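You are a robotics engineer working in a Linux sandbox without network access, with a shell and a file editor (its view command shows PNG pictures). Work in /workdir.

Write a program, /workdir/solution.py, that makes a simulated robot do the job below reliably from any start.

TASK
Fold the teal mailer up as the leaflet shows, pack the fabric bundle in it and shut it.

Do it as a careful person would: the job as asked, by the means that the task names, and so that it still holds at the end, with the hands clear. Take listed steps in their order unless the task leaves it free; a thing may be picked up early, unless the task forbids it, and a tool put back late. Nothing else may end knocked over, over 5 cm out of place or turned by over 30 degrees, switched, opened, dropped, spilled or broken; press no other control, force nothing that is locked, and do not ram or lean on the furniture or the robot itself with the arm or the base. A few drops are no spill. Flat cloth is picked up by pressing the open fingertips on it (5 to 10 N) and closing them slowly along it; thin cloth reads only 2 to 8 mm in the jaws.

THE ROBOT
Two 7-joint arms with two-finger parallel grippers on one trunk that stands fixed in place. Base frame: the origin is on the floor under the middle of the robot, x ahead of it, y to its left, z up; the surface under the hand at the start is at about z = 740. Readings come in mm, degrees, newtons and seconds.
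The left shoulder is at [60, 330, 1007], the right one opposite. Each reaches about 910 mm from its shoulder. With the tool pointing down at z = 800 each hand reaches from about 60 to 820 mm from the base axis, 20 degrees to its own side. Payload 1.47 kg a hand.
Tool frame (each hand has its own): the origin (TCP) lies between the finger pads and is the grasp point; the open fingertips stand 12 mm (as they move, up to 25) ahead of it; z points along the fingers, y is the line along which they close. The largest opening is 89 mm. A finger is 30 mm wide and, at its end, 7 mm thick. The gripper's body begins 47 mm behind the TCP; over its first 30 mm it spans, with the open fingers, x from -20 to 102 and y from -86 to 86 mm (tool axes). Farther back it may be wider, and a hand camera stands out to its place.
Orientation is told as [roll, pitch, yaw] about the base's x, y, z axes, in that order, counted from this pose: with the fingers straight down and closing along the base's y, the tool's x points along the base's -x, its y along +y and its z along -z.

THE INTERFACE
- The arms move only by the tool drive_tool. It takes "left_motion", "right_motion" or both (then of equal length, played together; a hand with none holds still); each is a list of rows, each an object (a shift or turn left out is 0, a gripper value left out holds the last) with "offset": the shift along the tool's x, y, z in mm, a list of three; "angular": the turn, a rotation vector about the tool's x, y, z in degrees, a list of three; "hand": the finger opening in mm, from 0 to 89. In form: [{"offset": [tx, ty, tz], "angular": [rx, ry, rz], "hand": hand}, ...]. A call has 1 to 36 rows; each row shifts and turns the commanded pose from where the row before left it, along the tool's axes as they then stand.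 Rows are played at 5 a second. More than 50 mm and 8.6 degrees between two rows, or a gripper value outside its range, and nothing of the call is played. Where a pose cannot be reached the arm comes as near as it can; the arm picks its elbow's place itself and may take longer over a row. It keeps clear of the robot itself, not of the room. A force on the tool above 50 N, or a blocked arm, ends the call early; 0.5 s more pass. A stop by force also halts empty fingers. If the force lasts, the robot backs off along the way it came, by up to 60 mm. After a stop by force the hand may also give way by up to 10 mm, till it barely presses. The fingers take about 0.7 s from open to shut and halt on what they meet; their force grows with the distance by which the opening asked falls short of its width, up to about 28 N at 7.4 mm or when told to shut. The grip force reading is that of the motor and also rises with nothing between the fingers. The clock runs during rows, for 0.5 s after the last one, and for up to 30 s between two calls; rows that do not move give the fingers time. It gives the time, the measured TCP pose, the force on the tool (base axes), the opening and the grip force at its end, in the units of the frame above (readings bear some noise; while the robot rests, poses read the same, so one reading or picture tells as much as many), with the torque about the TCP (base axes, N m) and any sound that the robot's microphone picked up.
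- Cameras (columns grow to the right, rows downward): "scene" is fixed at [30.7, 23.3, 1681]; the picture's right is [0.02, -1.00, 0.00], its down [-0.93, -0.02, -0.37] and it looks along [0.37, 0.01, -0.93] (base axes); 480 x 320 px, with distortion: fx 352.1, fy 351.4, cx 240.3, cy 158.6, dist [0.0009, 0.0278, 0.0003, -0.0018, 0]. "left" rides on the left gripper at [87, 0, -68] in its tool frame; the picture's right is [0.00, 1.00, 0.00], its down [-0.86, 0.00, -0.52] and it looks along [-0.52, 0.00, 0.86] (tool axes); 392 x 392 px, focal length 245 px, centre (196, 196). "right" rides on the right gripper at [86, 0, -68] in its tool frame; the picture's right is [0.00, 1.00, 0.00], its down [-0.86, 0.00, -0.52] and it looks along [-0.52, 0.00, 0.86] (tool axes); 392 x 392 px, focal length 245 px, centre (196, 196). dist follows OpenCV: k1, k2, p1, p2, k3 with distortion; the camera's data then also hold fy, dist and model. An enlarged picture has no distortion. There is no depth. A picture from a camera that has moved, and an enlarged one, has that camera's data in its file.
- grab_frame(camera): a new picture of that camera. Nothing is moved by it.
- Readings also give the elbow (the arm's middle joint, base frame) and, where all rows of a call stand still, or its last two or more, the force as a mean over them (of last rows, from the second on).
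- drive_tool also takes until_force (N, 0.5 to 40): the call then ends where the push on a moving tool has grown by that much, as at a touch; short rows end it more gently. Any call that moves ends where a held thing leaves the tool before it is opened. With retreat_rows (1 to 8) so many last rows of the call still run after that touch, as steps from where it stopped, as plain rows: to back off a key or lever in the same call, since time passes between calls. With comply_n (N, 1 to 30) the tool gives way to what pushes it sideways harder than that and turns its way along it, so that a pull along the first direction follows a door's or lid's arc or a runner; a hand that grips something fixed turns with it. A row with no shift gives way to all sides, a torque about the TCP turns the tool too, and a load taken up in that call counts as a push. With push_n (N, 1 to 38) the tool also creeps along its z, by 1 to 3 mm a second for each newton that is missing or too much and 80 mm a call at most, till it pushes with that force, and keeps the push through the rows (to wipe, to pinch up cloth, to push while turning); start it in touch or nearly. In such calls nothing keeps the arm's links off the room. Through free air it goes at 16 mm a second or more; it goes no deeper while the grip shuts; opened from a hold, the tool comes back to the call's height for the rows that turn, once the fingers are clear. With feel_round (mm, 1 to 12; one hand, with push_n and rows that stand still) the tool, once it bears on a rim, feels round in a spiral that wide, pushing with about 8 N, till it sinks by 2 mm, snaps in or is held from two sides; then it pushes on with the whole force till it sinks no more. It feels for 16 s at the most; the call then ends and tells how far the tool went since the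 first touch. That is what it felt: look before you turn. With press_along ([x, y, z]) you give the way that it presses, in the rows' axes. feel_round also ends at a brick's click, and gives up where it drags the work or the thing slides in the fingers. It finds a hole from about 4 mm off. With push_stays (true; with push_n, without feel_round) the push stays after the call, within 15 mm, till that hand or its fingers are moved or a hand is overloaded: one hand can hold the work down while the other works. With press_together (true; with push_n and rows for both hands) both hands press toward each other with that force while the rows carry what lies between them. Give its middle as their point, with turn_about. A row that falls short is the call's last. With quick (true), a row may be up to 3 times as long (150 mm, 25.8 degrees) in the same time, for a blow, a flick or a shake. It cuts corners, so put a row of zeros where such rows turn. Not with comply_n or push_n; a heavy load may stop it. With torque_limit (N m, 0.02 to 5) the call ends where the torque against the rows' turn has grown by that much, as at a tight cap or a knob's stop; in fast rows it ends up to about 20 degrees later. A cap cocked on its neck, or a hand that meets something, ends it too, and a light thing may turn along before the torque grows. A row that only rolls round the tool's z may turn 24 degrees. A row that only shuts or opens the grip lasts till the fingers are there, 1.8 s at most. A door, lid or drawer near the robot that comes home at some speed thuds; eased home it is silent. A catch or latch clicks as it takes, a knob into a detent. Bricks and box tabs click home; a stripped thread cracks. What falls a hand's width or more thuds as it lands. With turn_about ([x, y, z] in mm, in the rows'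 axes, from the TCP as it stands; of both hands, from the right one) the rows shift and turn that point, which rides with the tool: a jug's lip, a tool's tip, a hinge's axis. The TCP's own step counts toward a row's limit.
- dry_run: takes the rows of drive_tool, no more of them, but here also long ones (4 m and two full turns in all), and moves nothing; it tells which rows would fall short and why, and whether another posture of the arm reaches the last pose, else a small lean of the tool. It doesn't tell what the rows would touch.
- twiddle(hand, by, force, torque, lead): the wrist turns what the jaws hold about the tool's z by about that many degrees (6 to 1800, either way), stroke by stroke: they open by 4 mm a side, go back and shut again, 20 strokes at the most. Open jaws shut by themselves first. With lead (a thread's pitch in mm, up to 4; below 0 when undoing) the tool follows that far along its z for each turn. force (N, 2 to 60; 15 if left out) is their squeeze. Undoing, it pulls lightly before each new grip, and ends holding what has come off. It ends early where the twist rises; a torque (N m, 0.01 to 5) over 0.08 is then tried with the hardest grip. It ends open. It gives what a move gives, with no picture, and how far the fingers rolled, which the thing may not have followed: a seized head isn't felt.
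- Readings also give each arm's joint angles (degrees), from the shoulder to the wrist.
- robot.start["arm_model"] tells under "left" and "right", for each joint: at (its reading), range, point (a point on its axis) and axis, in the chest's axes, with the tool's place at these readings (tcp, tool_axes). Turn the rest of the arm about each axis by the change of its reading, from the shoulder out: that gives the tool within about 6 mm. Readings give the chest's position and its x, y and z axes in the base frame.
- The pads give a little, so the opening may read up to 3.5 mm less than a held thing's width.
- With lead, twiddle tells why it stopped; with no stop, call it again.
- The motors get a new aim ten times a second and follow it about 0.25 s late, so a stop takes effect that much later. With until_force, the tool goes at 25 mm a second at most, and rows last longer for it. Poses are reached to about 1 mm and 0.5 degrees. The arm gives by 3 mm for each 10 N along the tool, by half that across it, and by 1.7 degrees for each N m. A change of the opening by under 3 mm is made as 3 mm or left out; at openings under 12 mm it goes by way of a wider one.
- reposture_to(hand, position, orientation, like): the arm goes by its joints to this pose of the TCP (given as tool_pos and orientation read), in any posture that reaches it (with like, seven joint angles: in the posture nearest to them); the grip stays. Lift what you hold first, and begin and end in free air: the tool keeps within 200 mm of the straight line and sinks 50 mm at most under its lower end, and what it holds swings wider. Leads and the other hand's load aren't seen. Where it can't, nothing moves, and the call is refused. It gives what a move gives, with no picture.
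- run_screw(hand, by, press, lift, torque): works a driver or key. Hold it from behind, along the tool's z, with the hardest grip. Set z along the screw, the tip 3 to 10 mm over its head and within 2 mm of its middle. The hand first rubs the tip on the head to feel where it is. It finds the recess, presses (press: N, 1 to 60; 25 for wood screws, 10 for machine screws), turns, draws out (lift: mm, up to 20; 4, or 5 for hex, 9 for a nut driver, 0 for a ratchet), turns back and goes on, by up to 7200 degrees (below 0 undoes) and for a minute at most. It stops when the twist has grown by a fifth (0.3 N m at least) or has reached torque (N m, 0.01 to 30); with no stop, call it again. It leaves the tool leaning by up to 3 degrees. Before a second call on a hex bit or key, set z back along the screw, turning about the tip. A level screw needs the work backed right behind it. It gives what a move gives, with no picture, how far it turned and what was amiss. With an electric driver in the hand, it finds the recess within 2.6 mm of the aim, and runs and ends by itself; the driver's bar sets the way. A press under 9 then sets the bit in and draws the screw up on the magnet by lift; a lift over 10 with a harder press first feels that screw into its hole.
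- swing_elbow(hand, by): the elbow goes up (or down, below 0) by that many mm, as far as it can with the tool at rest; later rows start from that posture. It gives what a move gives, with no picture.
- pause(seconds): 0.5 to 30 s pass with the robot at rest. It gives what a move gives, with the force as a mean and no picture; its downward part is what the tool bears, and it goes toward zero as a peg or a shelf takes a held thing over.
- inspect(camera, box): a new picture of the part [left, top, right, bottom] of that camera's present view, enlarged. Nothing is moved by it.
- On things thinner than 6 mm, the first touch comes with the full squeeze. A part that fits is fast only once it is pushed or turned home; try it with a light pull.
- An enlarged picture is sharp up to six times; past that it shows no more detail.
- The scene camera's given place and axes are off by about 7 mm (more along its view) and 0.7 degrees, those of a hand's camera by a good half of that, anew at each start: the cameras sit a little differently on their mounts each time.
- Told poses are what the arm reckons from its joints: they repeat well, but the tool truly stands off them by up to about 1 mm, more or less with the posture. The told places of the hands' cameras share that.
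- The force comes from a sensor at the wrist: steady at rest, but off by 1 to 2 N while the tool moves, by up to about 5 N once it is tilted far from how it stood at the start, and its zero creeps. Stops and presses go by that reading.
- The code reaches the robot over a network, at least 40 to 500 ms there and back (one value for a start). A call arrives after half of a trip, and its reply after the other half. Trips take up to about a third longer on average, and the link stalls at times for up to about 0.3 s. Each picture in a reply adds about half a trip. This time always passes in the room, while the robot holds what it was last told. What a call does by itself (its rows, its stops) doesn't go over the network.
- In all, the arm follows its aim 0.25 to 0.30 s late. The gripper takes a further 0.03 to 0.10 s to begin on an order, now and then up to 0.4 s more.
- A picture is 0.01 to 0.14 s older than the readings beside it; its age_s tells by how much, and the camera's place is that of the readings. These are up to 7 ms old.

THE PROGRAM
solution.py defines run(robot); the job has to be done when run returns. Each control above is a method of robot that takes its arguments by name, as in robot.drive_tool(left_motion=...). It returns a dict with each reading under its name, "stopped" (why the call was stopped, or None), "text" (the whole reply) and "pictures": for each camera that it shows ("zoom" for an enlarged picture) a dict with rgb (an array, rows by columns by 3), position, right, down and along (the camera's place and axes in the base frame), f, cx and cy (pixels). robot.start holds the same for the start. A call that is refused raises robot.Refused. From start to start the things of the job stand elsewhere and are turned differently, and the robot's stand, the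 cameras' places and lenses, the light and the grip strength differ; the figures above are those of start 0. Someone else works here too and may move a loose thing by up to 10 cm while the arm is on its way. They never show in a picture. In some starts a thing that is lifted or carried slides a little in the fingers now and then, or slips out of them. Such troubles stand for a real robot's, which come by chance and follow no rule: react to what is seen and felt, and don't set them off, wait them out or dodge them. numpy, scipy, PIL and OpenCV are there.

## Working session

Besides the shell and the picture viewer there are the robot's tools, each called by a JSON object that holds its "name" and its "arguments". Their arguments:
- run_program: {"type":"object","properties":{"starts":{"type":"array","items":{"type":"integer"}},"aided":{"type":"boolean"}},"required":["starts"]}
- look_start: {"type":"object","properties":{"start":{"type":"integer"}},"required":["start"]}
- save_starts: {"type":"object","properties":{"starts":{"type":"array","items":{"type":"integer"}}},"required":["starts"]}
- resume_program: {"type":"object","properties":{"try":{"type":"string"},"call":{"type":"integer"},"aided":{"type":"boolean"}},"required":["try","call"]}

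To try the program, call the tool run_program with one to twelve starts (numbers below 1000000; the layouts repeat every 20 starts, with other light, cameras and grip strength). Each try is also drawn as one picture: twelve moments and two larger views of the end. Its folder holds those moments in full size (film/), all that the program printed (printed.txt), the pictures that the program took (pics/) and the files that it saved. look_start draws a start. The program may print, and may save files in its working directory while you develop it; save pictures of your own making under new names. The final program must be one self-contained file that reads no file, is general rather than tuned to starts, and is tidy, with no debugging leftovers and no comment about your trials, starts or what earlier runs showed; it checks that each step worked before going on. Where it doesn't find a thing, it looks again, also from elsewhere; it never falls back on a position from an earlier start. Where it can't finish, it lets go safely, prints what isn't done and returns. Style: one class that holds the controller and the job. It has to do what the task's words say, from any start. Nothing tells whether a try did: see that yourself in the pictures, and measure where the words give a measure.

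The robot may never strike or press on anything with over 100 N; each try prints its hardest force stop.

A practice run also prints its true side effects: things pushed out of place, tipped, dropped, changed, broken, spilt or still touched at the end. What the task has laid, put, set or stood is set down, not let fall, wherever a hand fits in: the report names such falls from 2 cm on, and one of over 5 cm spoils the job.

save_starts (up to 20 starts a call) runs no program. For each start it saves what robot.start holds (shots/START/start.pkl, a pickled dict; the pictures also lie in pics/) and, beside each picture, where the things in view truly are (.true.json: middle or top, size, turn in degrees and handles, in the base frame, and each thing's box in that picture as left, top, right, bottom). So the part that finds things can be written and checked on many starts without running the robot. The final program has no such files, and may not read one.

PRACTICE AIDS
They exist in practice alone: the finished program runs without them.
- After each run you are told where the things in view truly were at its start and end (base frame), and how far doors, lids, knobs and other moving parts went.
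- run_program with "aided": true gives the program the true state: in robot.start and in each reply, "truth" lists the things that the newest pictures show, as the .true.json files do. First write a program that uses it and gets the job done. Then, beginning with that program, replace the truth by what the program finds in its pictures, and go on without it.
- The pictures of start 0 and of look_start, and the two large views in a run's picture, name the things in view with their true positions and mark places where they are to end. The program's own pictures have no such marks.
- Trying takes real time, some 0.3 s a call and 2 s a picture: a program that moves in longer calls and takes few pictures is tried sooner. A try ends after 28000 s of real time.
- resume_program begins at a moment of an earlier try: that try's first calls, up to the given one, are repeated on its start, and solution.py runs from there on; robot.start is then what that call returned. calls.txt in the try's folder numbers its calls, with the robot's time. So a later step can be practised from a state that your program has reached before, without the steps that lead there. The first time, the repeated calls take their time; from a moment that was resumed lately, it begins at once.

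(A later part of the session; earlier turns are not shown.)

```bash
cd /workdir && cat job/e_steps.py
```

```text
    # Making room

    def working_place(self):
        """Where the blank should lie so that a finger can stand on the table before its front edge."""
        return np.array([max(self.table_edge + 122, 312), 0, 0])

    def blank_in_place(self):
        off = self.place - self.working_place()
        return -5 < off[0] < 18 and abs(off[1]) < 25 and abs(wrapped(off[2])) < 4

    def slide_places(self, goal):
        """The places that the blank passes on its way to the goal."""
        way = goal - self.place
        way[2] = wrapped(way[2])
        count = int(max(np.linalg.norm(way[:2]) / 10, abs(way[2]) / 3)) + 2
        return [self.place + way * step / count for step in range(count + 1)]

    def room_round(self, spot):
        """How far a spot on the table is from all that the blank and the hands at work on it will sweep."""
        goal = self.working_place()
        fingers = [(u, v, 0) for u in (-100, 100) for v in (-175, 175)]
        swept = [carried(frame_at(*place), np.vstack([EDGES.point, fingers])) for place in self.slide_places(goal)]
        hands = carried(frame_at(*self.box_place()), [(u, v, 0) for u in (-100, -30, 40) for v in range(-340, 341, 20)])
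        return np.linalg.norm(np.vstack(swept + [hands])[:, :2] - spot[:2], axis=1).min()

    def bundle_out_of_the_way(self):
        return self.room_round(self.find_bundle()) > 72

    def park_bundle(self):
        spot = max((np.array([520, y]) for y in (-255, -280, -305)), key=lambda spot: min(82, self.room_round(spot)))
        self.take_bundle()
        held = moved(self.aimed(self.hand), z=12, rows=2)
        over = moved(held, *(spot * (1, -1) - held.pose[:2, 3]), rows=10)
        self.move([held, over], carrying=True)
        self.move([moved(over, z=-13, rows=3)], until_force=5, carrying=True)
        self.move([Step(None, 80, 3), Step(moved(over, z=60).pose, None, 3)])

    def place_blank(self):
        """Cages the blank by a finger in each of two opposite corners of its outline and slides it along."""
        goal = self.working_place()
        yaw = wrapped(self.place[2])
        half_turn = 180 * np.sign(yaw) * (abs(yaw) > 110)
        if half_turn:
            goal[2] = np.clip(-half_turn, -100, 100) + half_turn
        frames = [frame_at(x, y, turned - half_turn) for x, y, turned in self.slide_places(goal)]
        end = 1 if yaw > half_turn else -1

        def corners(frame, out, z, rows=1):
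            steps = [tip_at((k * (70 + out), 152 + out, 0), tool(180, 5.5, 90), 60, y=-30) for k in (end, -end)]
            return [Step(shift(z=height - TABLE) @ frame @ step.pose, 60, rows)
                    for step, height in zip((steps[0], mirrored(steps[1])), np.broadcast_to(z, 2))]

        def play(*pairs):
            self.move([pair[0] for pair in pairs] + [REST], [pair[1] for pair in pairs] + [REST])

        self.work_with('left', frame_at(0, 0))
        self.fly(*corners(frames[0], 10, 14))
        play(corners(frames[0], 10, -1.5, 3))
        for hand in SIGN:
            self.push(hand, -Z, 4.5, 3.0)
        depth = [self.aimed(hand).pose[2, 3] - step.pose[2, 3] for hand, step in zip(SIGN, corners(frames[0], 10, 0))]
        play(corners(frames[0], 0, depth, 4), *[corners(frame, 0, depth) for frame in frames[1:]])
        play(corners(frames[-1], 8, 1, 2))
        self.place = goal

    # Front and back walls

    def overbend(self, flap, x, goal):
        """Presses a flap on until the fingertip shows that it has reached the goal; card springs back a long way."""
        for _ in range(8):
            tip = self.fingertip(self.hand, x) - flap.hinge
            radius = np.hypot(tip @ flap.out, tip @ flap.inward)
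            angle = np.degrees(np.arctan2(tip @ flap.inward, tip @ flap.out) + HALF_CARD / radius)
            if angle > goal - 1 or np.linalg.norm(self.force(self.hand)) > 32:
                return
            self.nudge(self.hand, -flap_axes(flap, angle)[1] * min(4, 1 + 1.2 * radius * np.radians(goal - angle)))

    def seat_on_edge(self, finger, edge, way, force, stiffness):
        """Stands a finger on the table before an edge and pushes on the edge; gives the table's height as felt.

        finger(distance, z, rows) is the step for the finger at a distance from the mailer's middle.
        """
        self.move([finger(edge + 7, 4, 4), finger(edge + 7, -2, 2), REST])
        self.push(self.hand, -Z, 3, 2.5)
        z = self.aimed(self.hand).pose[2, 3] - finger(0, 0).pose[2, 3]
        if not -7 < z < 1.5:
            raise RuntimeError('the finger does not stand on the table')
        self.move([finger(edge, z + 0.3, 2), finger(edge - force / stiffness, z + 0.5, 3), REST])
        self.push(self.hand, way, force, stiffness)
        return z

    def raise_front_wall(self):
        """Lifts floor and front wall by their edge, so that a finger gets under the wall and can fold it."""
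        if not self.blank_in_place():
            self.place_blank()
            self.survey()
        self.work_with('left')
        wall = Flap(np.array([-54, 0, HALF_CARD]), -U, Z, 47)
        floor = Flap(np.array([54, 0, HALF_CARD]), -U, Z, 155)

        def upright(distance, z, rows=1):
            return tip_at((-distance, 0, z), tool(0, 2), WIDE, x=-15, rows=rows)

        def leaning(u, z, rows=1):
            return tip_at((u, 0, z), tool(0, 26, 180), WIDE, x=-15, rows=rows)

        def lifting(angle, radius):
            return tip_at(flap_point(floor, angle, radius, HALF_CARD - z), tool(0, 2), WIDE, x=-15)

        on_back_wall, on_floor = (tip_at((u, 0, 0), tool(180, 25), WIDE, x=15) for u in (78, 0))
        self.fly(upright(108, 25), moved(on_back_wall, z=25))
        self.hold_down(on_back_wall, 20)
        z = self.seat_on_edge(upright, 101, U, 9, 1.8)
        radius = 54 - carried(self.aimed(self.hand).pose, (-15, 0, tip_reach(WIDE)))[0]
        self.move([lifting(angle, radius) for angle in (*np.arange(1.5, 16, 1.5), *range(17, 36, 2))] + [REST])
        self.move([lifting(angle, radius) for angle in range(32, 19, -3)]
                  + [lifting(17, radius + 3), lifting(14, radius + 6), lifting(13, radius + 9), lifting(13, 162), REST,
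                     leaning(-112, 25), leaning(-104, 15.5), leaning(-90, 15.5, 3), REST])
        self.move(other=self.holder_off() + [moved(on_floor, z=25)])
        self.holder = on_floor
        self.move([Step(rows=3), leaning(-84, 18, 3), leaning(-80, 21, 3), REST],
                  [moved(on_floor, z=15), moved(on_floor, z=3, rows=4),
                   Step(moved(on_floor, z=3).pose @ shift(z=7), WIDE, 3), REST])
        self.even_out(18)
        self.move([laid_on(wall, angle, 34, tool(0, 26, 180), WIDE, x=-15)
                   for angle in (*range(54, 97, 6), *range(85, 34, -10))] + [leaning(-105, 45, 2)])
        self.move(other=self.holder_off())
        self.angles.update({'front wall': 48, 'back wall': 10})

    def crease_front_wall(self):
        self.work_with('left')
        wall = Flap(np.array([-54, 0, HALF_CARD]), -U, Z, 47)
        holder = tip_at((35, 0, 0), tool(180, 25), WIDE, x=15)

        def folding(angle):
            attitude = tool(0, np.interp(angle, (90, 150), (26, 5)), 180)
            return laid_on(wall, angle, np.interp(angle, (90, 140), (34, 40)), attitude, WIDE, x=-15)

        way = [folding(angle) for angle in range(150, int(self.angles['front wall']) - 12, -6)][::-1]
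        self.fly(moved(way[0], u=-22, z=4), moved(holder, z=25))
        self.hold_down(holder, 18)
        self.move([way[0]._replace(rows=3)] + way[1:] + [folding(157)._replace(rows=2), REST])
        self.overbend(wall, -15, 160)
        self.move([folding(160)._replace(rows=3)] + [folding(angle) for angle in range(150, 74, -10)]
                  + [moved(folding(80), u=-15, z=35)])
        self.move(other=self.holder_off())
        self.angles.update({'floor': 10, 'front wall': 90, 'left front ear': -37, 'right front ear': -37})

    def near_place(self):
        """As near to the robot as the table and the arms allow, which leaves the most room behind the lid."""
        return max(self.table_edge + 76, 300)

    def draw_near(self):
        """Hooks two fingers behind the front wall and draws the mailer toward the robot."""
        goal = self.near_place()
        self.work_with('right', frame_at(self.place[0], self.place[1]))

        def finger(u, rows=1):
            return tip_at((u, 0, 14), tool(180, 20), WIDE, x=-15, rows=rows)

        self.helper_aside()
        self.fly(finger(-36))
        self.move([finger(goal - self.place[0] - 52.5, int(self.place[0] - goal) // 6 + 3), REST,
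                   finger(goal - self.place[0] - 40, 2)])
        self.place = np.array([goal, self.place[1], 0])

    def fold_back_wall(self):
        """Lifts the lid's far edge, which the first fold has left in the air, and bends it all over the floor."""
        self.work_with('left')
        back = Flap(np.array([54, -10, HALF_CARD]), U, Z, 194)
        holder = tip_at((0, -182, 0), tool(90, 25, -90), WIDE, x=15)

        def folding(angle):
            if angle < 76:
                return tip_at(flap_point(back, angle, 190) + 24 * tool(0, 8)[:3, 2], tool(0, 8), WIDE, x=15)
            attitude = tool(0, np.interp(angle, (105, 128, 140, 155), (8, 18, 18, 10)))
            return laid_on(back, angle, np.interp(angle, (128, 138), (168, 40)), attitude, WIDE, x=15)

        now = max(9.0, self.angles['back wall'] - 1)
        angles = [angle for angle in (*range(12, 73, 4), *range(80, 126, 5), *range(128, 139), 144, 150) if angle > now]
        self.fly(moved(folding(now), u=15, z=45), moved(holder, z=25))
        self.hold_down(holder, 18)
        if self.move([moved(folding(now), u=15, rows=4)], until_force=6):
            raise RuntimeError('there is no room for the finger behind the lid')
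        self.move([moved(folding(now), u=3, rows=3)] + [folding(angle) for angle in angles]
                  + [folding(157)._replace(rows=2), REST])
        self.overbend(back, 15, 160)
        self.move([folding(160)._replace(rows=3)]
                  + [folding(angle) for angle in (150, 140, 136, 134, 132, 130, 128, *range(120, 79, -8))]
                  + [moved(folding(80), u=40, z=60)])
        self.move(other=self.holder_off())
        self.angles.update({'floor': 0, 'back wall': 92, 'left back ear': -36, 'right back ear': -36})

    # Ears and side walls

    def side_holder(self):
        return tip_at((-17, -40, 0), tool(-10, 10, -125), 0)

    def fold_ears(self, side):
        """Sweeps each ear round with the shut jaws, to well past square."""
        self.work_with(side)

        def sweep(end):
            up = np.array([end * cos(87), 0, sin(87)])
            ear = Flap(np.array([54 * end, 99.8, HALF_CARD]) + 16 * up, V, np.array([-end * up[2], 0, end * up[0]]), 52)
            way = []
            for angle in range(-54, 163, 8):
                if end > 0:
                    attitude = tool(270, np.interp(angle, (100, 160), (28, 32)),
                                    np.interp(angle, (-54, -20, 15, 100), (50, 75, 90, 165)))
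                else:
                    attitude = tool(270, np.interp(angle, (20, 100), (0, 10)), 110)
                step = laid_on(ear, angle, 38 + 9 * cos(angle), attitude, 0, height=24)
                way.append(moved(step, z=(20 if end > 0 else 17) - carried(step.pose, (0, 0, tip_reach(0)))[2]))
            return way

        back, front = sweep(1), sweep(-1)
        self.fly(moved(back[0], 15, 25, 30), moved(self.side_holder(), z=25))
        self.hold_down(self.side_holder(), 18)
        self.move([moved(back[0], u=8)] + back + [Step(rows=4)] + back[-2:-10:-2] + [moved(back[-10], -10, 15, 45)])
        self.move([moved(front[0], z=55), front[0]._replace(rows=3)] + front + [Step(rows=4)] + front[-2:-10:-2]
                  + [moved(front[-10], v=10, z=60), moved(front[-10], v=60, z=100)])
        self.move(other=self.holder_off())
        self.angles.update({f'{side} back ear': 83, f'{side} front ear': 83, 'front wall': 81, 'back wall': 84})

    def box_place(self):
        """Far enough out for the arms to work at the mailer's sides."""
        return np.array([max(self.table_edge + 80, 365), 0, 0])

    def square_walls(self):
        """Presses front and back wall upright, which lowers the ears, and carries the mailer out between them."""
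        self.work_with('left', frame_at(0, 0))

        def clamp(place, u, z=36, rows=1):
            steps = tip_at((-u, 0, z), tool(0, 20, 180), WIDE, x=-15), tip_at((u, 0, z), tool(180, 34), WIDE, x=-15)
            return [Step(shift(z=-TABLE) @ frame_at(*place) @ step.pose, WIDE, rows) for step in steps]

        front, back = clamp(self.place, 80, 50)
        self.fly(front, moved(back, u=25))
        way = [clamp(self.place, 66, rows=3), clamp(self.place, 52, rows=5)]
        way += [clamp(place, 52) for place in self.slide_places(self.box_place())]
        way += [clamp(self.box_place(), 66, rows=4), clamp(self.box_place(), 80, 50)]
        self.move(*zip(*way))
        self.move(other=[moved(way[-1][1], u=10, v=-150, z=30)])
        self.place = self.box_place()
        self.angles.update({'front wall': 89, 'back wall': 89})

    def walls_square(self):
        upright = min(self.angles['front wall'], self.angles['back wall']) > 84
        return upright and np.linalg.norm((self.place - self.box_place())[:2]) < 30

    def raise_side_wall(self, side):
        """Lifts the inner wall by its edge, then gets under the outer wall and stands it up."""
        self.work_with(side)
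        inner = Flap(np.array([0, 152, HALF_CARD]), V, Z, 50)
        outer = Flap(np.array([0, 103.2, HALF_CARD]), V, Z, 50)

        def finger(v, z, rows=1, lean=-2):
            return tip_at((-12, v, z), tool(270, lean, 90), 0, x=-15, rows=rows)

        self.fly(finger(211, 25), moved(self.side_holder(), z=25))
        self.hold_down(self.side_holder(), 23)
        z = self.seat_on_edge(finger, 204, -V, 8, 1.4)
        radius = carried(self.aimed(self.hand).pose, (-15, 0, tip_reach(0)))[1] - 152
        for first, last, force in ((3, 15, 8.3), (18, 27, 8.3), (30, 36, 8.3), (39, 54, 7.5)):
            self.move([finger(*flap_point(inner, angle, radius, HALF_CARD - z)[1:],
                              lean=np.interp(angle, (10, 50), (-2, 10))) for angle in range(first, last + 1, 3)]
                      + [REST])
            radius += np.clip((np.linalg.norm(self.force(self.hand)) - force) / 1.5, -1.5, 1.5)

        def standing_up(angle):
            return finger(*flap_point(outer, angle, np.interp(angle, (12, 24, 60), (58, 55, 37)))[1:],
                          lean=np.interp(angle, (50, 100), (24, 8)))

        self.move([finger(180, 28, 3, 18), finger(171, 12, 4, 24), REST]
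                  + [standing_up(angle) for angle in (*range(12, 55, 6), *range(62, 93, 6))] + [Step(rows=3)]
                  + [standing_up(angle) for angle in range(80, 39, -10)] + [finger(185, 45, 3, 15)])
        self.move(other=self.holder_off())
        self.angles.update({f'{side} outer wall': 46, f'{side} wall top': 13, f'{side} inner wall': 10})

    def roll_side_wall(self, side):
        """One finger rolls the inner wall over the ears while the other backs the outer wall; a press seats it."""
        self.work_with(side)
        way = []
        for angle in range(70, 241, 10):
            outer = np.interp(angle, (70, 150), (42, 90))
            top = outer + min(angle - outer - 10, 98)
            hinge = np.array([-10, 103.2 + 47 * cos(outer) + 6.8 * cos(top), 1.5 + 47 * sin(outer) + 6.8 * sin(top)])
            lean = np.interp(angle, (180, 230), (20, 0))
            attitude = tool(lean * np.interp(angle, (90, 150), (1.2, 0.8)), lean, 90)
            for grip in range(54, 5, -1):
                step = laid_on(Flap(hinge, V, Z, 50), angle, np.interp(angle, (90, 180, 240), (26, 40, 42)), attitude,
                               grip, y=-grip / 2, fingers=(-1,))
                if outer < 90 or carried(step.pose, finger_points(grip, (1,)))[:, 1].min() < 105.5:
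                    break
            way.append(step)
        for grip, v, z in ((26, 93, 11), (22, 95, 13), (18, 97, 15), (14, 99, 17), (10, 100.5, 19), (6, 101, 20)):
            way.append(tip_at((-10, v, z), tool(0), grip))

        def on_top(z, rows=1):
            return tip_at((-12, 99, z), tool(0), 0, rows=rows)

        self.fly(moved(way[0], v=15), moved(self.side_holder(), z=25))
        self.hold_down(self.side_holder(), 18)
        self.move(way[:10] + [Step(rows=3)] + way[10:16] + [Step(rows=3)])
        self.move(way[16:] + [Step(rows=3)])
        clicks = self.clicks
        for i in range(7):
            self.move([moved(self.aimed(self.hand), z=-3, rows=2), REST])
            if self.force(self.hand)[2] > 30: break
        self.move([Step(None, 30, 3), Step(moved(way[-1], z=50).pose), on_top(60, 4)])
        self.move([on_top(42, 4), REST])
        for force in (24, 33):
            if self.clicks == clicks:
                self.push(self.hand, -Z, force, 2.3)
        self.move([on_top(55, 3), on_top(90)])
        self.move(other=self.holder_off())
        self.angles.update({f'{side} {name}': 90 for name in
                            ('outer wall', 'wall top', 'inner wall', 'front ear', 'back ear')})

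    def side_angles(self, side):
        return [self.angles[f'{side} {name}'] for name in ('outer wall', 'wall top', 'inner wall')]

    # Tuck and wings

    def lid_holder(self):
        return tip_at((-16, 0, 0), tool(0, 12, 180), 0)

    def lid_slope(self):
        """The angle by which the lid stands open."""
        return 180 - self.angles['back wall'] - self.angles['lid']

    def on_lid(self, step):
        """A step that is written for an upright lid, moved to the lid as it stands."""
        tilt = turn(V, 90 - self.angles['back wall'], (54, 0, HALF_CARD)) @ turn(V, -self.angles['lid'], (54, 0, 48.5))
        return step._replace(pose=tilt @ step.pose)

    def fold_tuck(self):
        """Pinches the tuck from the side and rolls the wrist about its crease."""
        self.work_with('right')

        def pinch(v, grip, bend=0, rows=1):
            step = tip_at((54, v, 178), tool(270, 90, 90), 0)
            return self.on_lid(Step(turn(V, -bend, (54, 0, 153.2)) @ step.pose, grip, rows))

        self.fly(Step(shift(55, 200, 210) @ tool(270, 45, 90), 70), moved(self.lid_holder(), -20, 0, 60))
        self.hold_down(self.lid_holder(), 18)
        start = np.clip(self.angles['tuck'], 0, 50)
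        self.move([pinch(130, 70, start), pinch(64, 70, start, 4), pinch(64, 0, start, 5)])
        if not 1 < self.opening(self.hand) < 8:
            raise RuntimeError('the tuck is not in the jaws')
        self.move([pinch(64, 0, bend) for bend in range(5, 101, 5) if bend > start] + [Step(rows=4)]
                  + [pinch(64, 0, bend) for bend in range(95, 54, -10)] + [pinch(64, 30, 55, 3), pinch(150, 30, 55, 3)])
        self.move([Step(shift(40, 190, 230) @ tool(270, 45, 90))], self.holder_off(-20, 60))
        self.angles['tuck'] = 53

    def fold_wing(self, side):
        """Sweeps a wing round with the shut jaws, then squeezes it flat on the lid so that it stays square."""
        self.work_with(side)
        wing, attitude = Flap(np.array([54, 92, 100]), V, -U, 40), tool(270, 60, 90)
        sweep = [self.on_lid(laid_on(wing, angle, np.interp(angle, (60, 100), (31, 27)), attitude, 0, x=-15))
                 for angle in range(-20, 126, 9)]
        squeeze = []
        for angle in range(50, 171, 10):
            turned = turn(Z, -np.interp(angle, (70, 120), (15, 0))) @ attitude
            for grip in range(50, 5, -1):
                step = laid_on(wing, angle, 27, turned, grip, x=-15, y=-grip / 2, fingers=(-1,))
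                if carried(step.pose, (-15, grip / 2, tip_reach(grip)))[0] < np.interp(angle, (90, 140), (63, 57.5)):
                    break
            squeeze.append(self.on_lid(step))
        first_pass = self.angles[f'{side} wing'] < 55
        self.fly(moved(sweep[0] if first_pass else squeeze[0], v=60, z=30), moved(self.lid_holder(), -20, 0, 60))
        self.hold_down(self.lid_holder(), 18)
        if first_pass:
            self.move([sweep[0]._replace(rows=3)] + sweep[1:] + [Step(rows=4)] + sweep[-3:8:-2]
                      + [moved(sweep[9], v=20, rows=2)])
        self.move([moved(squeeze[0], v=15, rows=4), REST] + squeeze + [Step(rows=6)] + squeeze[-2:2:-1]
                  + [moved(squeeze[3], v=55, rows=3)])
        self.move(other=self.holder_off(-20, 60))
        self.angles[f'{side} wing'] = 91

    def lean_lid_back(self):
        """Pushes the lid back by its tuck until it stays leaning, which makes room for the hand with the bundle."""
        self.work_with('left')

        def finger(u, v, z, rows=1):
            return tip_at((u, v, z), tool(270, 60, 90), 0, rows=rows)

        way = [Step(turn(V, angle, (54, 0, 48.5)) @ finger(11, 58, 172).pose) for angle in range(0, 49, 6)]
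        self.fly(finger(0, 135, 185), moved(self.lid_holder(), -20, 0, 60))
        self.hold_down(self.lid_holder(), 18)
        self.move([finger(0, 58, 172, 4)] + way + [Step(rows=4)] + way[-2:1:-1] + [finger(20, 150, 200)])
        self.move(other=self.holder_off(-20, 60))
        self.angles.update({'lid': -19, 'tuck': 41})

    # Packing and shutting

    def take_bundle(self):
        """Grips the bundle across its middle with the right hand, looking again whenever it is not there."""
        found = self.find_bundle()
        for _ in range(5):
            self.work_with('right', frame_at(0, 0))
            self.helper_aside()
            self.fly(self.over_bundle(found, 110), height=250 if self.aimed(self.hand).pose[2, 3] > 200 else 110)
            found = self.spot_bundle(self.look(self.hand))
            if found is not None:
                self.move([self.over_bundle(found, 44, 3)])
                if not self.move([self.over_bundle(found, 12, 3)], until_force=6) and self.grip_bundle():
                    return
                self.move([Step(None, WIDE, 2), moved(self.aimed(self.hand), z=100, rows=4)])
                found = self.spot_bundle(self.look(self.hand))
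            if found is None:
                self.look_round()
                found = self.find_bundle()
        raise RuntimeError('the bundle could not be gripped')

    def over_bundle(self, found, z, rows=1):
        attitude = tool(15 + (-found[2] - 15) % 180)
        return tip_at((found[0], -found[1], z), attitude, BUNDLE_WIDTH, rows=rows)._replace(grip=80)

    def grip_bundle(self):
        """Shuts the jaws if the bundle lies well between them; tells whether they hold it."""
        found = self.spot_bundle(self.look(self.hand))
        if found is None:
            return False
        along, across, _ = carried(np.linalg.inv(self.measured(self.hand)), (*found[:2], TABLE))
        if abs(along) > 12 or abs(across) > 9:
            return False
        self.move([Step(None, 36, 4)])
        return abs(self.opening(self.hand) - BUNDLE_WIDTH) < 6

    def bundle_packed(self):
        for view in self.views:
            found = self.spot_bundle(view, 2 * HALF_CARD)
            if found is not None:
                u, v, _ = carried(np.linalg.inv(frame_at(*self.place)), (*found[:2], TABLE))
                return abs(u) < 20 and abs(v) < 35 and abs(wrapped(found[2] - self.place[2], 0) % 180 - 90) < 20
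        return False

    def pack_bundle(self):
        self.take_bundle()
        self.work_with('right')

        def underside_at(u, v, z, rows=1):
            return Step(tip_at((u, v, z + 12), tool(90, 3, 180), BUNDLE_WIDTH).pose, None, rows)

        held = moved(self.aimed(self.hand), z=14, rows=2)
        self.move([held, underside_at(held.pose[0, 3], max(230, held.pose[1, 3]), 14, 4), underside_at(-22, 200, 14, 4),
                   underside_at(-22, 190, 66, 3), underside_at(-22, 0, 66, 6), underside_at(-3, 0, 55, 2),
                   underside_at(-1, 0, 18, 4)], carrying=True)
        self.move([underside_at(-1, 0, 2, 3)], until_force=4, carrying=True)
        self.move([Step(None, 59, 3), underside_at(-3, 0, 50, 4), underside_at(-30, 0, 110)])

    def shut_lid(self):
        """Nips the tuck round past square, lowers the lid so that tuck and wings slip inside, and presses it home.

        The front fingertip bears on the tuck and the rear one on the lid; the helper backs the mailer from behind.
        """
        self.work_with('left')
        hinge = np.array([54, 0, 48.5])
        lid = Flap(hinge, U, Z, 104.7)

        def tuck_point(slope, bend, radius):
            return flap_point(Flap(flap_point(lid, 180 - slope, lid.length, 0), U, Z, 42), 180 - slope + bend, radius)

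        def nip(slope, bend, radius=23, deeper=0.0):
            lean = np.interp(slope, (25, 60, 75, 110), (17, 8, -3, -28))
            point, (along, outer) = tuck_point(slope, bend, radius), flap_axes(lid, 180 - slope)
            grip = ((hinge - point) @ outer + 4) / (np.array([cos(lean), 0, sin(lean)]) @ outer)
            grip = np.clip(grip, 36 if slope > 70 else 10, 60)
            return tip_at(point - deeper * along, tool(270, lean, 180), grip, y=-grip / 2)

        def pressing(slope, lean, grip, z=0.0, rows=1):
            point = flap_point(lid, 180 - slope, 58) + (2, 0, z)
            return tip_at(point, tool(270, lean, 180), grip, y=grip / 2, rows=rows)

        def backing(u, z=30, v=0, rows=1):
            return tip_at((u, v, z), tool(180, 30), WIDE, x=-15, rows=rows)

        def bend_at(slope):
            return np.interp(slope, (14, 21, 45, 70), (110, 118, 118, 108))

        slope, bend = self.lid_slope(), self.angles['tuck']
        folding = [nip(slope - drop, max(bent, bend - 6), radius) for drop, bent, radius in
                   ((0, 35, 34), (2, 48, 33), (6, 58, 30), (10, 68, 27), (13, 80, 25), (16, 92, 24), (20, 102, 23))]
        self.fly(moved(folding[0], z=12), backing(90, 60, -190), height=235)
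        self.move(folding + [nip(low, bend_at(low)) for low in range(85, 64, -4) if low < slope - 22] + [REST])
        self.move(other=[backing(90, 50), backing(70, rows=2), backing(56.5, rows=3)])
        deeper = 2.0
        for slopes in ((61, 57, 53, 49, 45), (42, 39, 36), (33, 30), (27, 24, 21), (18, 15)):
            self.move([nip(low, bend_at(low), deeper=deeper) for low in slopes] + [REST])
            # The arms and the mailer give way, so the tuck's bend is judged by the distance between the two hands.
            felt_hinge = np.array([self.fingertip(self.helper, x=-15)[0] - 2, 0, hinge[2]])
            felt = np.linalg.norm((self.fingertip(self.hand, y=-self.opening(self.hand) / 2) - felt_hinge)[::2])
            deeper += np.clip(felt - np.linalg.norm(tuck_point(slopes[-1], bend_at(slopes[-1]), 23) - hinge), -2, 5)
        self.move([pressing(15, 13, 52), pressing(14, 8, 62), pressing(12, 4, 76)]
                  + [pressing(low, 0, WIDE) for low in (10, 7, 4, 2, 0)] + [pressing(0, 0, WIDE, -4, 2), REST])
        self.push(self.hand, -Z, 15, 2.4)
        self.move([pressing(0, 0, WIDE, 3, 3), pressing(0, 0, WIDE, 25, 3)], [backing(80, rows=2), backing(90, 50)])
        self.angles.update({'lid': 90, 'tuck': 89})
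```

```bash
cd /workdir && cat job/c_eyes.py job/d_survey.py
```

```text
    # Seeing

    def look(self, camera):
        picture = self.note(self.robot.grab_frame(camera=camera))['pictures'][camera]
        eye = shift(*picture['position'])
        eye[:3, :3] = np.array([picture[axis] for axis in ('right', 'down', 'along')]).T
        return View(camera, eye, picture['f'], np.array([picture['cx'], picture['cy']]),
                    cv2.GaussianBlur(picture['rgb'].astype(np.float32), (0, 0), 0.5))

    def eye(self, view, mounts=None):
        """A camera's pose, corrected for how it truly sits on its mount and for what its arm misjudges."""
        mount = (mounts or self.mounts)[view.camera]
        return shift(*mount[6:]) @ view.eye @ shift(*mount[:3]) @ turn(mount[3:6], 1.0)

    def look_round(self, yaw=None, height=260):
        """Lifts both hands to either side of the mailer and takes a picture with each."""
        self.work_with('left', frame_at(np.clip(self.place[0], 300, 450), np.clip(self.place[1], -60, 60)))
        steps = []
        for hand in SIGN:
            own = yaw if yaw is not None else (0, 0, 180, 270, 270)[round(self.own_yaw(hand, self.aim[hand]) / 90)]
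            steps.append(Step(shift(20 - 80 * cos(own), 125, height) @ tool(own), WIDE))
        self.fly(steps[0], mirrored(steps[1]))
        self.move([REST], [REST])
        self.views = [self.look(hand) for hand in SIGN]

    def search(self, views, xs, ys, yaws):
        """The place among these at which most of the mailer falls on teal."""
        cells = np.stack(np.meshgrid(np.arange(-96, 250, 22), np.arange(-198, 200, 22), HALF_CARD), -1).reshape(-1, 3)
        cells = cells[panel_at(cells) >= 0]
        poses = panel_poses(np.eye(4), self.angles)[panel_at(cells)]
        points = np.einsum('nij,nj->ni', poses[:, :3, :3], cells) + poses[:, :3, 3]
        spots = np.array([(x, y, 0) for x in xs for y in ys])
        best = []
        for yaw in yaws:
            placed = spots[:, None] + carried(frame_at(0, 0, yaw), points)
            score = sum((tealness(colours_at(view, self.eye(view), placed)) > 0.15).mean(1) for view in views)
            best.append((score.max() / len(views), *spots[score.argmax(), :2], yaw))
        return max(best)[0], np.array(max(best)[1:], float)

    def find_edges(self, view, poses, reach):
        """Looks for the mailer's edges within reach of where they should be.

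        Gives each edge point's panel and place on the blank, the plane through the camera on which it was seen,
        and how far off that is; the last is infinite where nothing was seen.
        """
        eye = self.eye(view)
        panel, flat, point, along, aside = visible_edges(poses, eye[:3, 3])
        offsets = np.arange(-reach - 2, reach + 2.1, 0.5)
        colours = colours_at(view, eye, point[:, None] + offsets[:, None] * aside[:, None])
        teal = tealness(colours)
        on_finger = ((colours.max(-1) < 0.4 * np.median(view.rgb.max(-1))) & (teal < 0.1)).mean(1) > 0.55
        in_view = ~np.isnan(teal).any(1) & ~on_finger
        green = np.nan_to_num(colours[..., 1] - colours[..., 0])
        step = green[:, :-4] - green[:, 4:]
        clear = (teal[:, :-8] > 0.12) & (teal[:, 8:] < 0.7 * teal[:, :-8])
        merit = np.where(clear, step[:, 2:-2], 0) * (1 - 0.6 * (offsets[4:-4] / reach) ** 2)
        rows, peak = np.arange(len(point)), merit.argmax(1)
        window = peak[:, None] + np.arange(5)
        weights = np.maximum(step[rows[:, None], window] - 0.5 * step[rows, peak + 2][:, None], 1e-6)
        off = (weights * offsets[2:-2][window]).sum(1) / weights.sum(1)
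        planes = unit(np.cross(along, point + off[:, None] * aside - eye[:3, 3]))
        planes *= np.sign(dot(planes, aside))[:, None]
        off[merit[rows, peak] < 4] = np.inf
        return panel[in_view], flat[in_view], (planes @ eye[:3, :3])[in_view], off[in_view]

    def agreement(self, views, angles, within=2.0):
        """How many edge points of the mailer, folded like this, the pictures bear out, and how many they deny."""
        poses = panel_poses(frame_at(*self.place), angles)
        near = np.concatenate([np.abs(self.find_edges(view, poses, within + 1)[3]) < within for view in views])
        return near.sum(), (~near).sum()

    def fit(self, views, reach, creases=(), cameras=()):
        """Refines the mailer's place, the angles of these creases and the mounts of these cameras."""
        poses = panel_poses(frame_at(*self.place), self.angles)
        found = [self.find_edges(view, poses, reach) for view in views]
        found = [[part[np.isfinite(edges[3])] for part in edges[:3]] for edges in found]
        start = np.concatenate([self.place, [self.angles[name] for name in creases],
                                *[self.mounts[camera] for camera in cameras]])
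        usual = np.concatenate([start[:3 + len(creases)], np.zeros(len(MOUNT_SPREAD) * len(cameras))])
        spread = np.array([30, 30, 10] + [3] * len(creases) + MOUNT_SPREAD * len(cameras))
        scale = max(0.7, reach / 3) if reach > 3 else 0.7

        def unpack(values):
            mounts = values[3 + len(creases):].reshape(-1, len(MOUNT_SPREAD))
            return (values[:3], {**self.angles, **dict(zip(creases, values[3:]))},
                    {**self.mounts, **dict(zip(cameras, mounts))})

        def misfit(values):
            place, angles, mounts = unpack(values)
            placed = panel_poses(frame_at(*place), angles)
            parts = [(values - usual) / spread]
            for view, (panel, flat, planes) in zip(views, found):
                seen = (np.linalg.inv(self.eye(view, mounts)) @ placed)[panel]
                off = dot(planes, np.einsum('nij,nj->ni', seen[:, :3, :3], flat) + seen[:, :3, 3]) / scale
                parts.append(np.sign(off) * np.sqrt(np.log1p(off ** 2)))
            return np.concatenate(parts)

        self.place, self.angles, self.mounts = unpack(least_squares(misfit, start, x_scale=spread, max_nfev=15).x)
    def find_blank(self):
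        """Finds the flat blank and, seeing it from opposite sides, learns how the hands' cameras sit."""
        for hand in SIGN:
            self.reposture(hand, (400, SIGN[hand] * 230, TABLE + 260), 0)
        for spread in (0, -120, 120):
            if spread:
                self.work_with('left', frame_at(400, spread))
                spot = Step(shift(0, 200, 300) @ tool(15), WIDE)
                self.fly(spot, mirrored(spot))
            views = [self.look(camera) for camera in self.mounts]
            cover, self.place = self.search(views, range(200, 651, 20), range(-300, 451, 20), range(-180, 180, 10))
            if cover > 0.3:
                break
        else:
            raise RuntimeError('the mailer is not to be seen')
        views = [view for view in views if view.camera in SIGN]
        for yaw in (0, 180):
            self.look_round(yaw)
            views += self.views
        self.search_near(views[2:], 45, 12)
        self.calibrate(views)
        self.table_edge = self.find_table_edge()

    def calibrate(self, views):
        self.fit(views, 16)
        for reach in (16, 12, 8, 5, 3, 3):
            self.fit(views, reach, cameras=tuple(SIGN))

    def search_near(self, views, distance, degrees):
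        x, y, yaw = self.place
        offsets = np.linspace(-distance, distance, 19)
        self.place = self.search(views, x + offsets, y + offsets, yaw + np.arange(-degrees, degrees + 1, 3))[1]

    def find_table_edge(self):
        """The x at which the table ends toward the robot: the first sharp darkening on the way from the mailer."""
        xs = np.arange(110.0, 380.0)
        points = np.stack(np.meshgrid(xs, np.arange(-320, 321, 5), TABLE), -1)[:, :, 0]
        colours = np.vstack([colours_at(view, self.eye(view), points) for view in self.views])
        light = np.where(tealness(colours) < 0.03, np.log(colours.sum(-1) + 30), np.nan)
        drops = np.ma.masked_invalid(light[:, 8:] - light[:, :-8])
        drop = np.where(drops.count(0) > 20, np.ma.median(drops, 0).filled(0), 0)
        last = np.flatnonzero(drop > 0.35 * drop.max())[-1]
        near = slice(max(0, last - 9), last + 1)
        return np.average(xs[4:-4][near], weights=np.maximum(drop[near], 1e-3) ** 2)

    def survey(self, creases=()):
        """Looks at the mailer afresh and measures its place and its angles; creases are those just worked on."""
        for height in (260, 310):
            self.look_round(height=height)
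            self.measure(creases)
            if self.match() > 0.6:
                return
            self.search_near(self.views, 135, 36)
            self.search_near(self.views, 18, 6)
            self.measure(creases)
            if self.match() > 0.6:
                return
        raise RuntimeError('the mailer does not look as it should')

    def match(self):
        borne_out, denied = self.agreement(self.views, self.angles)
        return borne_out / max(1, borne_out + denied)

    def measure(self, creases):
        for reach in (14, 7):
            self.fit(self.views, reach)
        for name in creases:
            def merit(angle, name=name):
                return np.subtract(*self.agreement(self.views, {**self.angles, name: angle}))
            self.angles[name] = max([self.angles[name], *range(-45, 116, 4)], key=merit)
        for reach in (5, 3, 3):
            self.fit(self.views, reach, list(PANELS))

    def spot_bundle(self, view, base=0.0):
        """The middle and the yaw of the bundle's long side from its pink top, or None; base is its underside's z."""
        eye = self.eye(view)
        pink = cv2.morphologyEx((pinkness(view.rgb) > 0.07).astype(np.uint8), cv2.MORPH_OPEN, np.ones((3, 3)))
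        rows, columns = np.nonzero(pink)
        if len(rows) < 30:
            return None
        rays = np.c_[(np.c_[columns, rows] + 0.5 - view.centre) / view.focal, np.ones(len(rows))] @ eye[:3, :3].T
        points = (eye[:3, 3] + rays * (TABLE + base + BUNDLE_HEIGHT - eye[2, 3]) / rays[:, 2:])[:, :2]
        points = points[np.linalg.norm(points - np.median(points, 0), axis=1) < BUNDLE_LENGTH + 10]
        if len(points) < 30:
            return None
        middle, sides, yaw = cv2.minAreaRect(points.astype(np.float32))
        if abs(max(sides) - BUNDLE_LENGTH) > 22 or abs(min(sides) - BUNDLE_WIDTH) > 22:
            return None
        return np.array([*middle, yaw if sides[0] > sides[1] else yaw + 90])

    def find_bundle(self):
        for view in self.views[::-1] + [self.look('scene')]:
            found = self.spot_bundle(view)
            if found is not None:
                return found
        for x, y in ((420, -230), (340, -280), (520, -200), (420, -60), (420, 230), (520, 200)):
            self.work_with('left' if y > 0 else 'right', frame_at(0, 0))
            self.fly(Step(shift(x, abs(y), 260) @ tool(20), WIDE), Step(shift(400, -280, 260) @ tool(-20), WIDE))
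            found = self.spot_bundle(self.look(self.hand))
            if found is not None:
                return found
        raise RuntimeError('the bundle is not to be seen')
```

```bash
cd /workdir && cat dev/spy.py dev/m.py dev/res.py lg.sh dev/vt.py dev/v2.py; ls runs | tail -15; nproc
```

```text
# ---- development only
import os,pickle
np.set_printoptions(precision=1,suppress=True,linewidth=200)
LOG=[]
def log(*a):
    LOG.append(' '.join(map(str,a))); open('log.txt','w').write('\n'.join(LOG)+'\n')
AB={n:''.join(w[0] for w in n.split()).upper() for n in PANELS}
def true_name(n): return 'teal mailer '+{'tuck':'tuck flap'}.get(n,n.replace(' wing',' lid wing'))
class Tap:
    def __init__(s,r): s.r=r; s.n=0; s.start=r.start; s.Refused=r.Refused
    def __getattr__(s,k):
        def f(**kw):
            s.n+=1; return getattr(s.r,k)(**kw)
        return f
class Spy(MailerJob):
    STATE=None; TRUST=False; UNTIL=None; FROM=None; CALL0=0; PEEK=()
    def __init__(s,robot):
        s.T={}; s.k=0; s.name='start'; s.taken=[]; super().__init__(Tap(robot)); s.robot.n=s.CALL0
    def note(s,r):
        if r.get('pictures') and r.get('truth'): s.T.update({t['name']:t for t in r['truth']})
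        for l in r['text'].splitlines():
            if l.startswith('heard') or 'out of reach' in l: log('  !!',l[:160])
        if r['stopped']: log('  STOP',r['stopped'][:120])
        return super().note(r)
    CHUNK=99
    def move(s,way=(),other=(),**kw):
        import sys; name=sys._getframe(1).f_code.co_name; peek=name in s.PEEK
        n=s.CHUNK if peek and not other else 999
        for part in ([way[i:i+n] for i in range(0,len(way),n)] if len(way)>n else [way]):
            try: r=super().move(part,other,**kw)
            finally:
                log(f'  {s.robot.n} {name[:9]}',*[f"{'HO'[i]}{s.fingertip(h)}F{s.force(h)}g{s.opening(h):.0f}" for i,h in enumerate((s.hand,s.helper))])
                if peek:
                    s.T={}; MailerJob.look(s,'scene'); pl,ang=s.truth()
                    log('     peek',s.fmt(ang),'tilt',s.T.get('teal mailer',{}).get('tilt'),None if pl is None else pl-s.place,*([np.round(s.reading[h+'_joint angles']).astype(int) for h in (s.hand,s.helper)] if s.JOINTS else []))
                    if s.SHOTS: [MailerJob.look(s,h) for h in SIGN]
        return r
    JOINTS=False; SHOTS=False; ONCE=()
    def carry_out(s,n,a,c,d):
        if not n.startswith(s.ONCE): return super().carry_out(n,a,c,d)
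        a(); s.survey(c)
        if not d(): raise RuntimeError('once')
    def look(s,c):
        v=super().look(c); s.taken.append((c,s.reading['pictures'][c])); return v
    def look_round(s,*a,**k):
        s.T={}; super().look_round(*a,**k)
    def truth(s):
        ang={n:s.T[true_name(n)]['now'] for n in PANELS if true_name(n) in s.T and 'now' in s.T[true_name(n)]}
        if 'teal mailer' in s.T: ang['floor']=s.T['teal mailer'].get('tilt',0)
        N=[n for n in ('front wall','back wall','left outer wall','right outer wall') if true_name(n) in s.T]
        a=[PANELS[n].hinge for n in N]; b=[s.T[true_name(n)]['pivot'][:2] for n in N]
        if 'teal mailer' in s.T: a.append((0,0)); b.append(s.T['teal mailer']['centre'][:2])
        if len(a)<2: return None,ang
        a,b=np.array(a,float),np.array(b,float); a0,b0=a-a.mean(0),b-b.mean(0)
        y=np.arctan2((a0[:,0]*b0[:,1]-a0[:,1]*b0[:,0]).sum(),(a0*b0).sum())
        return np.array([*(b.mean(0)-np.array([[np.cos(y),-np.sin(y)],[np.sin(y),np.cos(y)]])@a.mean(0)),np.degrees(y)]),ang
    def fmt(s,ang,est=None):
        return ' '.join(f"{AB[n]}={a:.0f}"+(f"({est[n]-a:+.0f})" if est and abs(est[n]-a)>2.5 else '') for n,a in ang.items() if abs(a)>2.5 or (est and abs(est[n]-a)>2.5))
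    def state(s): return {k:pickle.loads(pickle.dumps(getattr(s,k))) for k in ('mounts','place','angles','table_edge')}
    def record(s,before,creases):
        place,ang=s.truth(); s.k+=1
        pickle.dump(dict(name=s.name,before=before,after=s.state(),creases=creases,truth=(place,ang),things=s.T,taken=s.taken,call=s.robot.n),open(f'sv{s.k:02d}.pkl','wb')); s.taken=[]
        log(f'#{s.k} call {s.robot.n} t{s.reading["t"]:.0f} {s.name}: place',s.place,'err',None if place is None else s.place-place,f'match {s.match():.2f}',s.fmt(ang,s.angles))
        if s.TRUST and place is not None:
            s.angles.update(ang)
            if np.abs(s.place-place).max()>3: s.place=place
    def find_blank(s):
        if s.STATE:
            s.__dict__.update(s.STATE); s.views=[s.look(h) for h in SIGN]; return
        super().find_blank(); log('# edge',round(s.table_edge,1),s.mounts['left'],s.mounts['right']); s.record(None,())
    def survey(s,creases=()):
        before=s.state()
        if s.TRUST:
            s.look_round(); s.measure(creases); s.record(before,creases); return
        try: super().survey(creases)
        finally: s.record(before,creases)
    def steps(s):
        on=s.FROM is None
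        for st in super().steps():
            on=on or st[0]==s.FROM
            if not on: continue
            s.name=st[0]; yield st
            if st[0]==s.UNTIL: return
from numpy import array
def run(robot):
    Spy.STATE={'mounts': {'left': array([  3.65881603,  -4.386306  , -10.59485518,  -0.10272821,
        -0.02308556,   0.54238098,  -0.2063157 ,   1.83867591]), 'right': array([ 1.5039705 , -0.05760249,  1.04341617,  0.19904941, -0.03385683,
        0.13966752,  0.20639889, -1.83867159]), 'scene': array([0., 0., 0., 0., 0., 0., 0., 0.])}, 'place': array([366.74872809,  -1.43531006,  -0.78650502]), 'angles': {'floor': 0.0, 'front wall': 85.8, 'back wall': 86.77048570865647, 'lid': 1.0, 'tuck': 0.9, 'left front ear': 83.6, 'left back ear': 80.6, 'left wing': 0.1, 'left outer wall': 42.7, 'left wall top': 11.2, 'left inner wall': 19.0, 'right front ear': 81.0, 'right back ear': 80.6, 'right wing': 0.1, 'right outer wall': 0.1, 'right wall top': 2.367806448923761, 'right inner wall': 3.995868281988256}, 'table_edge': 229.4037729231055}
    Spy.FROM='roll the left wall in'; Spy.CALL0=175
    Spy.TRUST=True; Spy.PEEK=('roll_side_wall',); Spy.CHUNK=1; Spy.SHOTS=True; Spy.ONCE='roll'; Spy.UNTIL='roll the left wall in'
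    Spy(robot).run()
"res.py run_dir k FROM [UNTIL] [opts] -> dev/m.py for resume_program"
import sys,pickle,numpy as np,subprocess
d,k,FROM=sys.argv[1:4]; S=pickle.load(open(f'/workdir/runs/{d}/sv{int(k):02d}.pkl','rb')); st=S['after']
opts=sys.argv[4] if len(sys.argv)>4 else ''
if 'TRUST=True' in opts: st['place']=S['truth'][0]; st['angles'].update(S['truth'][1])
st['angles']={a:float(b) for a,b in st['angles'].items()}; st['table_edge']=float(st['table_edge'])
open('/workdir/dev/m.py','w').write(f"from numpy import array\ndef run(robot):\n    Spy.STATE={st!r}\n    Spy.FROM={FROM!r}; Spy.CALL0={S['call']}\n    {opts}\n    Spy(robot).run()\n")
subprocess.run(['/workdir/mk.sh','dev']); print('try',d,'call',S['call'])
#!/bin/bash
# compact log: lg.sh run [from-pattern]
sed -n "/${2:-.}/,\$p" /workdir/runs/$1/log.txt | grep -v -E ' (fly|look_roun|let_go) ' | sed -E 's/ +/ /g; s/\[ /[/g; s/R(F|B)E=[0-9]+ //g; s/stopped in //; s/ tilt 0//; s/ O\[[^]]*\]/ O/' | sed -z 's/\n peek//g' | cut -c1-${W:-170}
"offline vision helpers"
import sys,pickle,json,glob,os,time,types
import numpy as np,cv2
np.set_printoptions(precision=2,suppress=True,linewidth=200)
exec(''.join(open(f).read() for f in sorted(glob.glob('/workdir/job/[a-y]_*.py'))))
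def view_of(camera,p):
    eye=shift(*p['position']); eye[:3,:3]=np.array([p[a] for a in ('right','down','along')]).T
    return View(camera,eye,p['f'],np.array([p['cx'],p['cy']]),cv2.GaussianBlur(p['rgb'].astype(np.float32),(0,0),0.5))
def job_of(start): return MailerJob(types.SimpleNamespace(start=start))
def overlay(J,view,k=2,reach=4):
    im=cv2.resize((255*(view.rgb[...,::-1]/255.)**.75).astype(np.uint8),None,fx=k,fy=k,interpolation=cv2.INTER_CUBIC)
    poses=panel_poses(frame_at(*J.place),J.angles); pan,flat,pl,off=J.find_edges(view,poses,reach)
    P=np.einsum('nij,nj->ni',poses[pan,:3,:3],flat)+poses[pan,:3,3]; q=carried(np.linalg.inv(J.eye(view)),P); q=(q[:,:2]/q[:,2:]*view.focal+view.centre)*k-.5
    for p,o in zip(q,off): cv2.circle(im,(int(p[0]*8),int(p[1]*8)),8,(0,255,0) if abs(o)<1 else (0,255,255) if abs(o)<2 else (0,0,255),-1,cv2.LINE_AA,3)
    return im
def grid(ims,cols,name='/workdir/a.png'):
    H=max(i.shape[0] for i in ims);W=max(i.shape[1] for i in ims)
    ims=[cv2.copyMakeBorder(i,0,H-i.shape[0],0,W-i.shape[1],0) for i in ims]
    while len(ims)%cols: ims.append(ims[0]*0)
    cv2.imwrite(name,np.vstack([np.hstack(ims[i:i+cols]) for i in range(0,len(ims),cols)]))
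exec(open('/workdir/dev/vt.py').read())
import sys
d=sys.argv[1]; k=int(sys.argv[2])
S=pickle.load(open(f'{d}/sv{k:02d}.pkl','rb'))
J=job_of(pickle.load(open('/workdir/shots/0/start.pkl','rb')))
J.__dict__.update(S['after'])
print(S['truth'][0],J.place,[c for c,p in S['taken']])
vs=[view_of(c,p) for c,p in S['taken'] if c!='scene'][-4:]
grid([overlay(J,v) for v in vs],2)
051_start15
052_start15
053_start15
054_start12
054_start2
054_start3
055_start0
055_start12
055_start2
056_start12
057_start0
057_start12
057_start2
058_start2
059_start2
2
```

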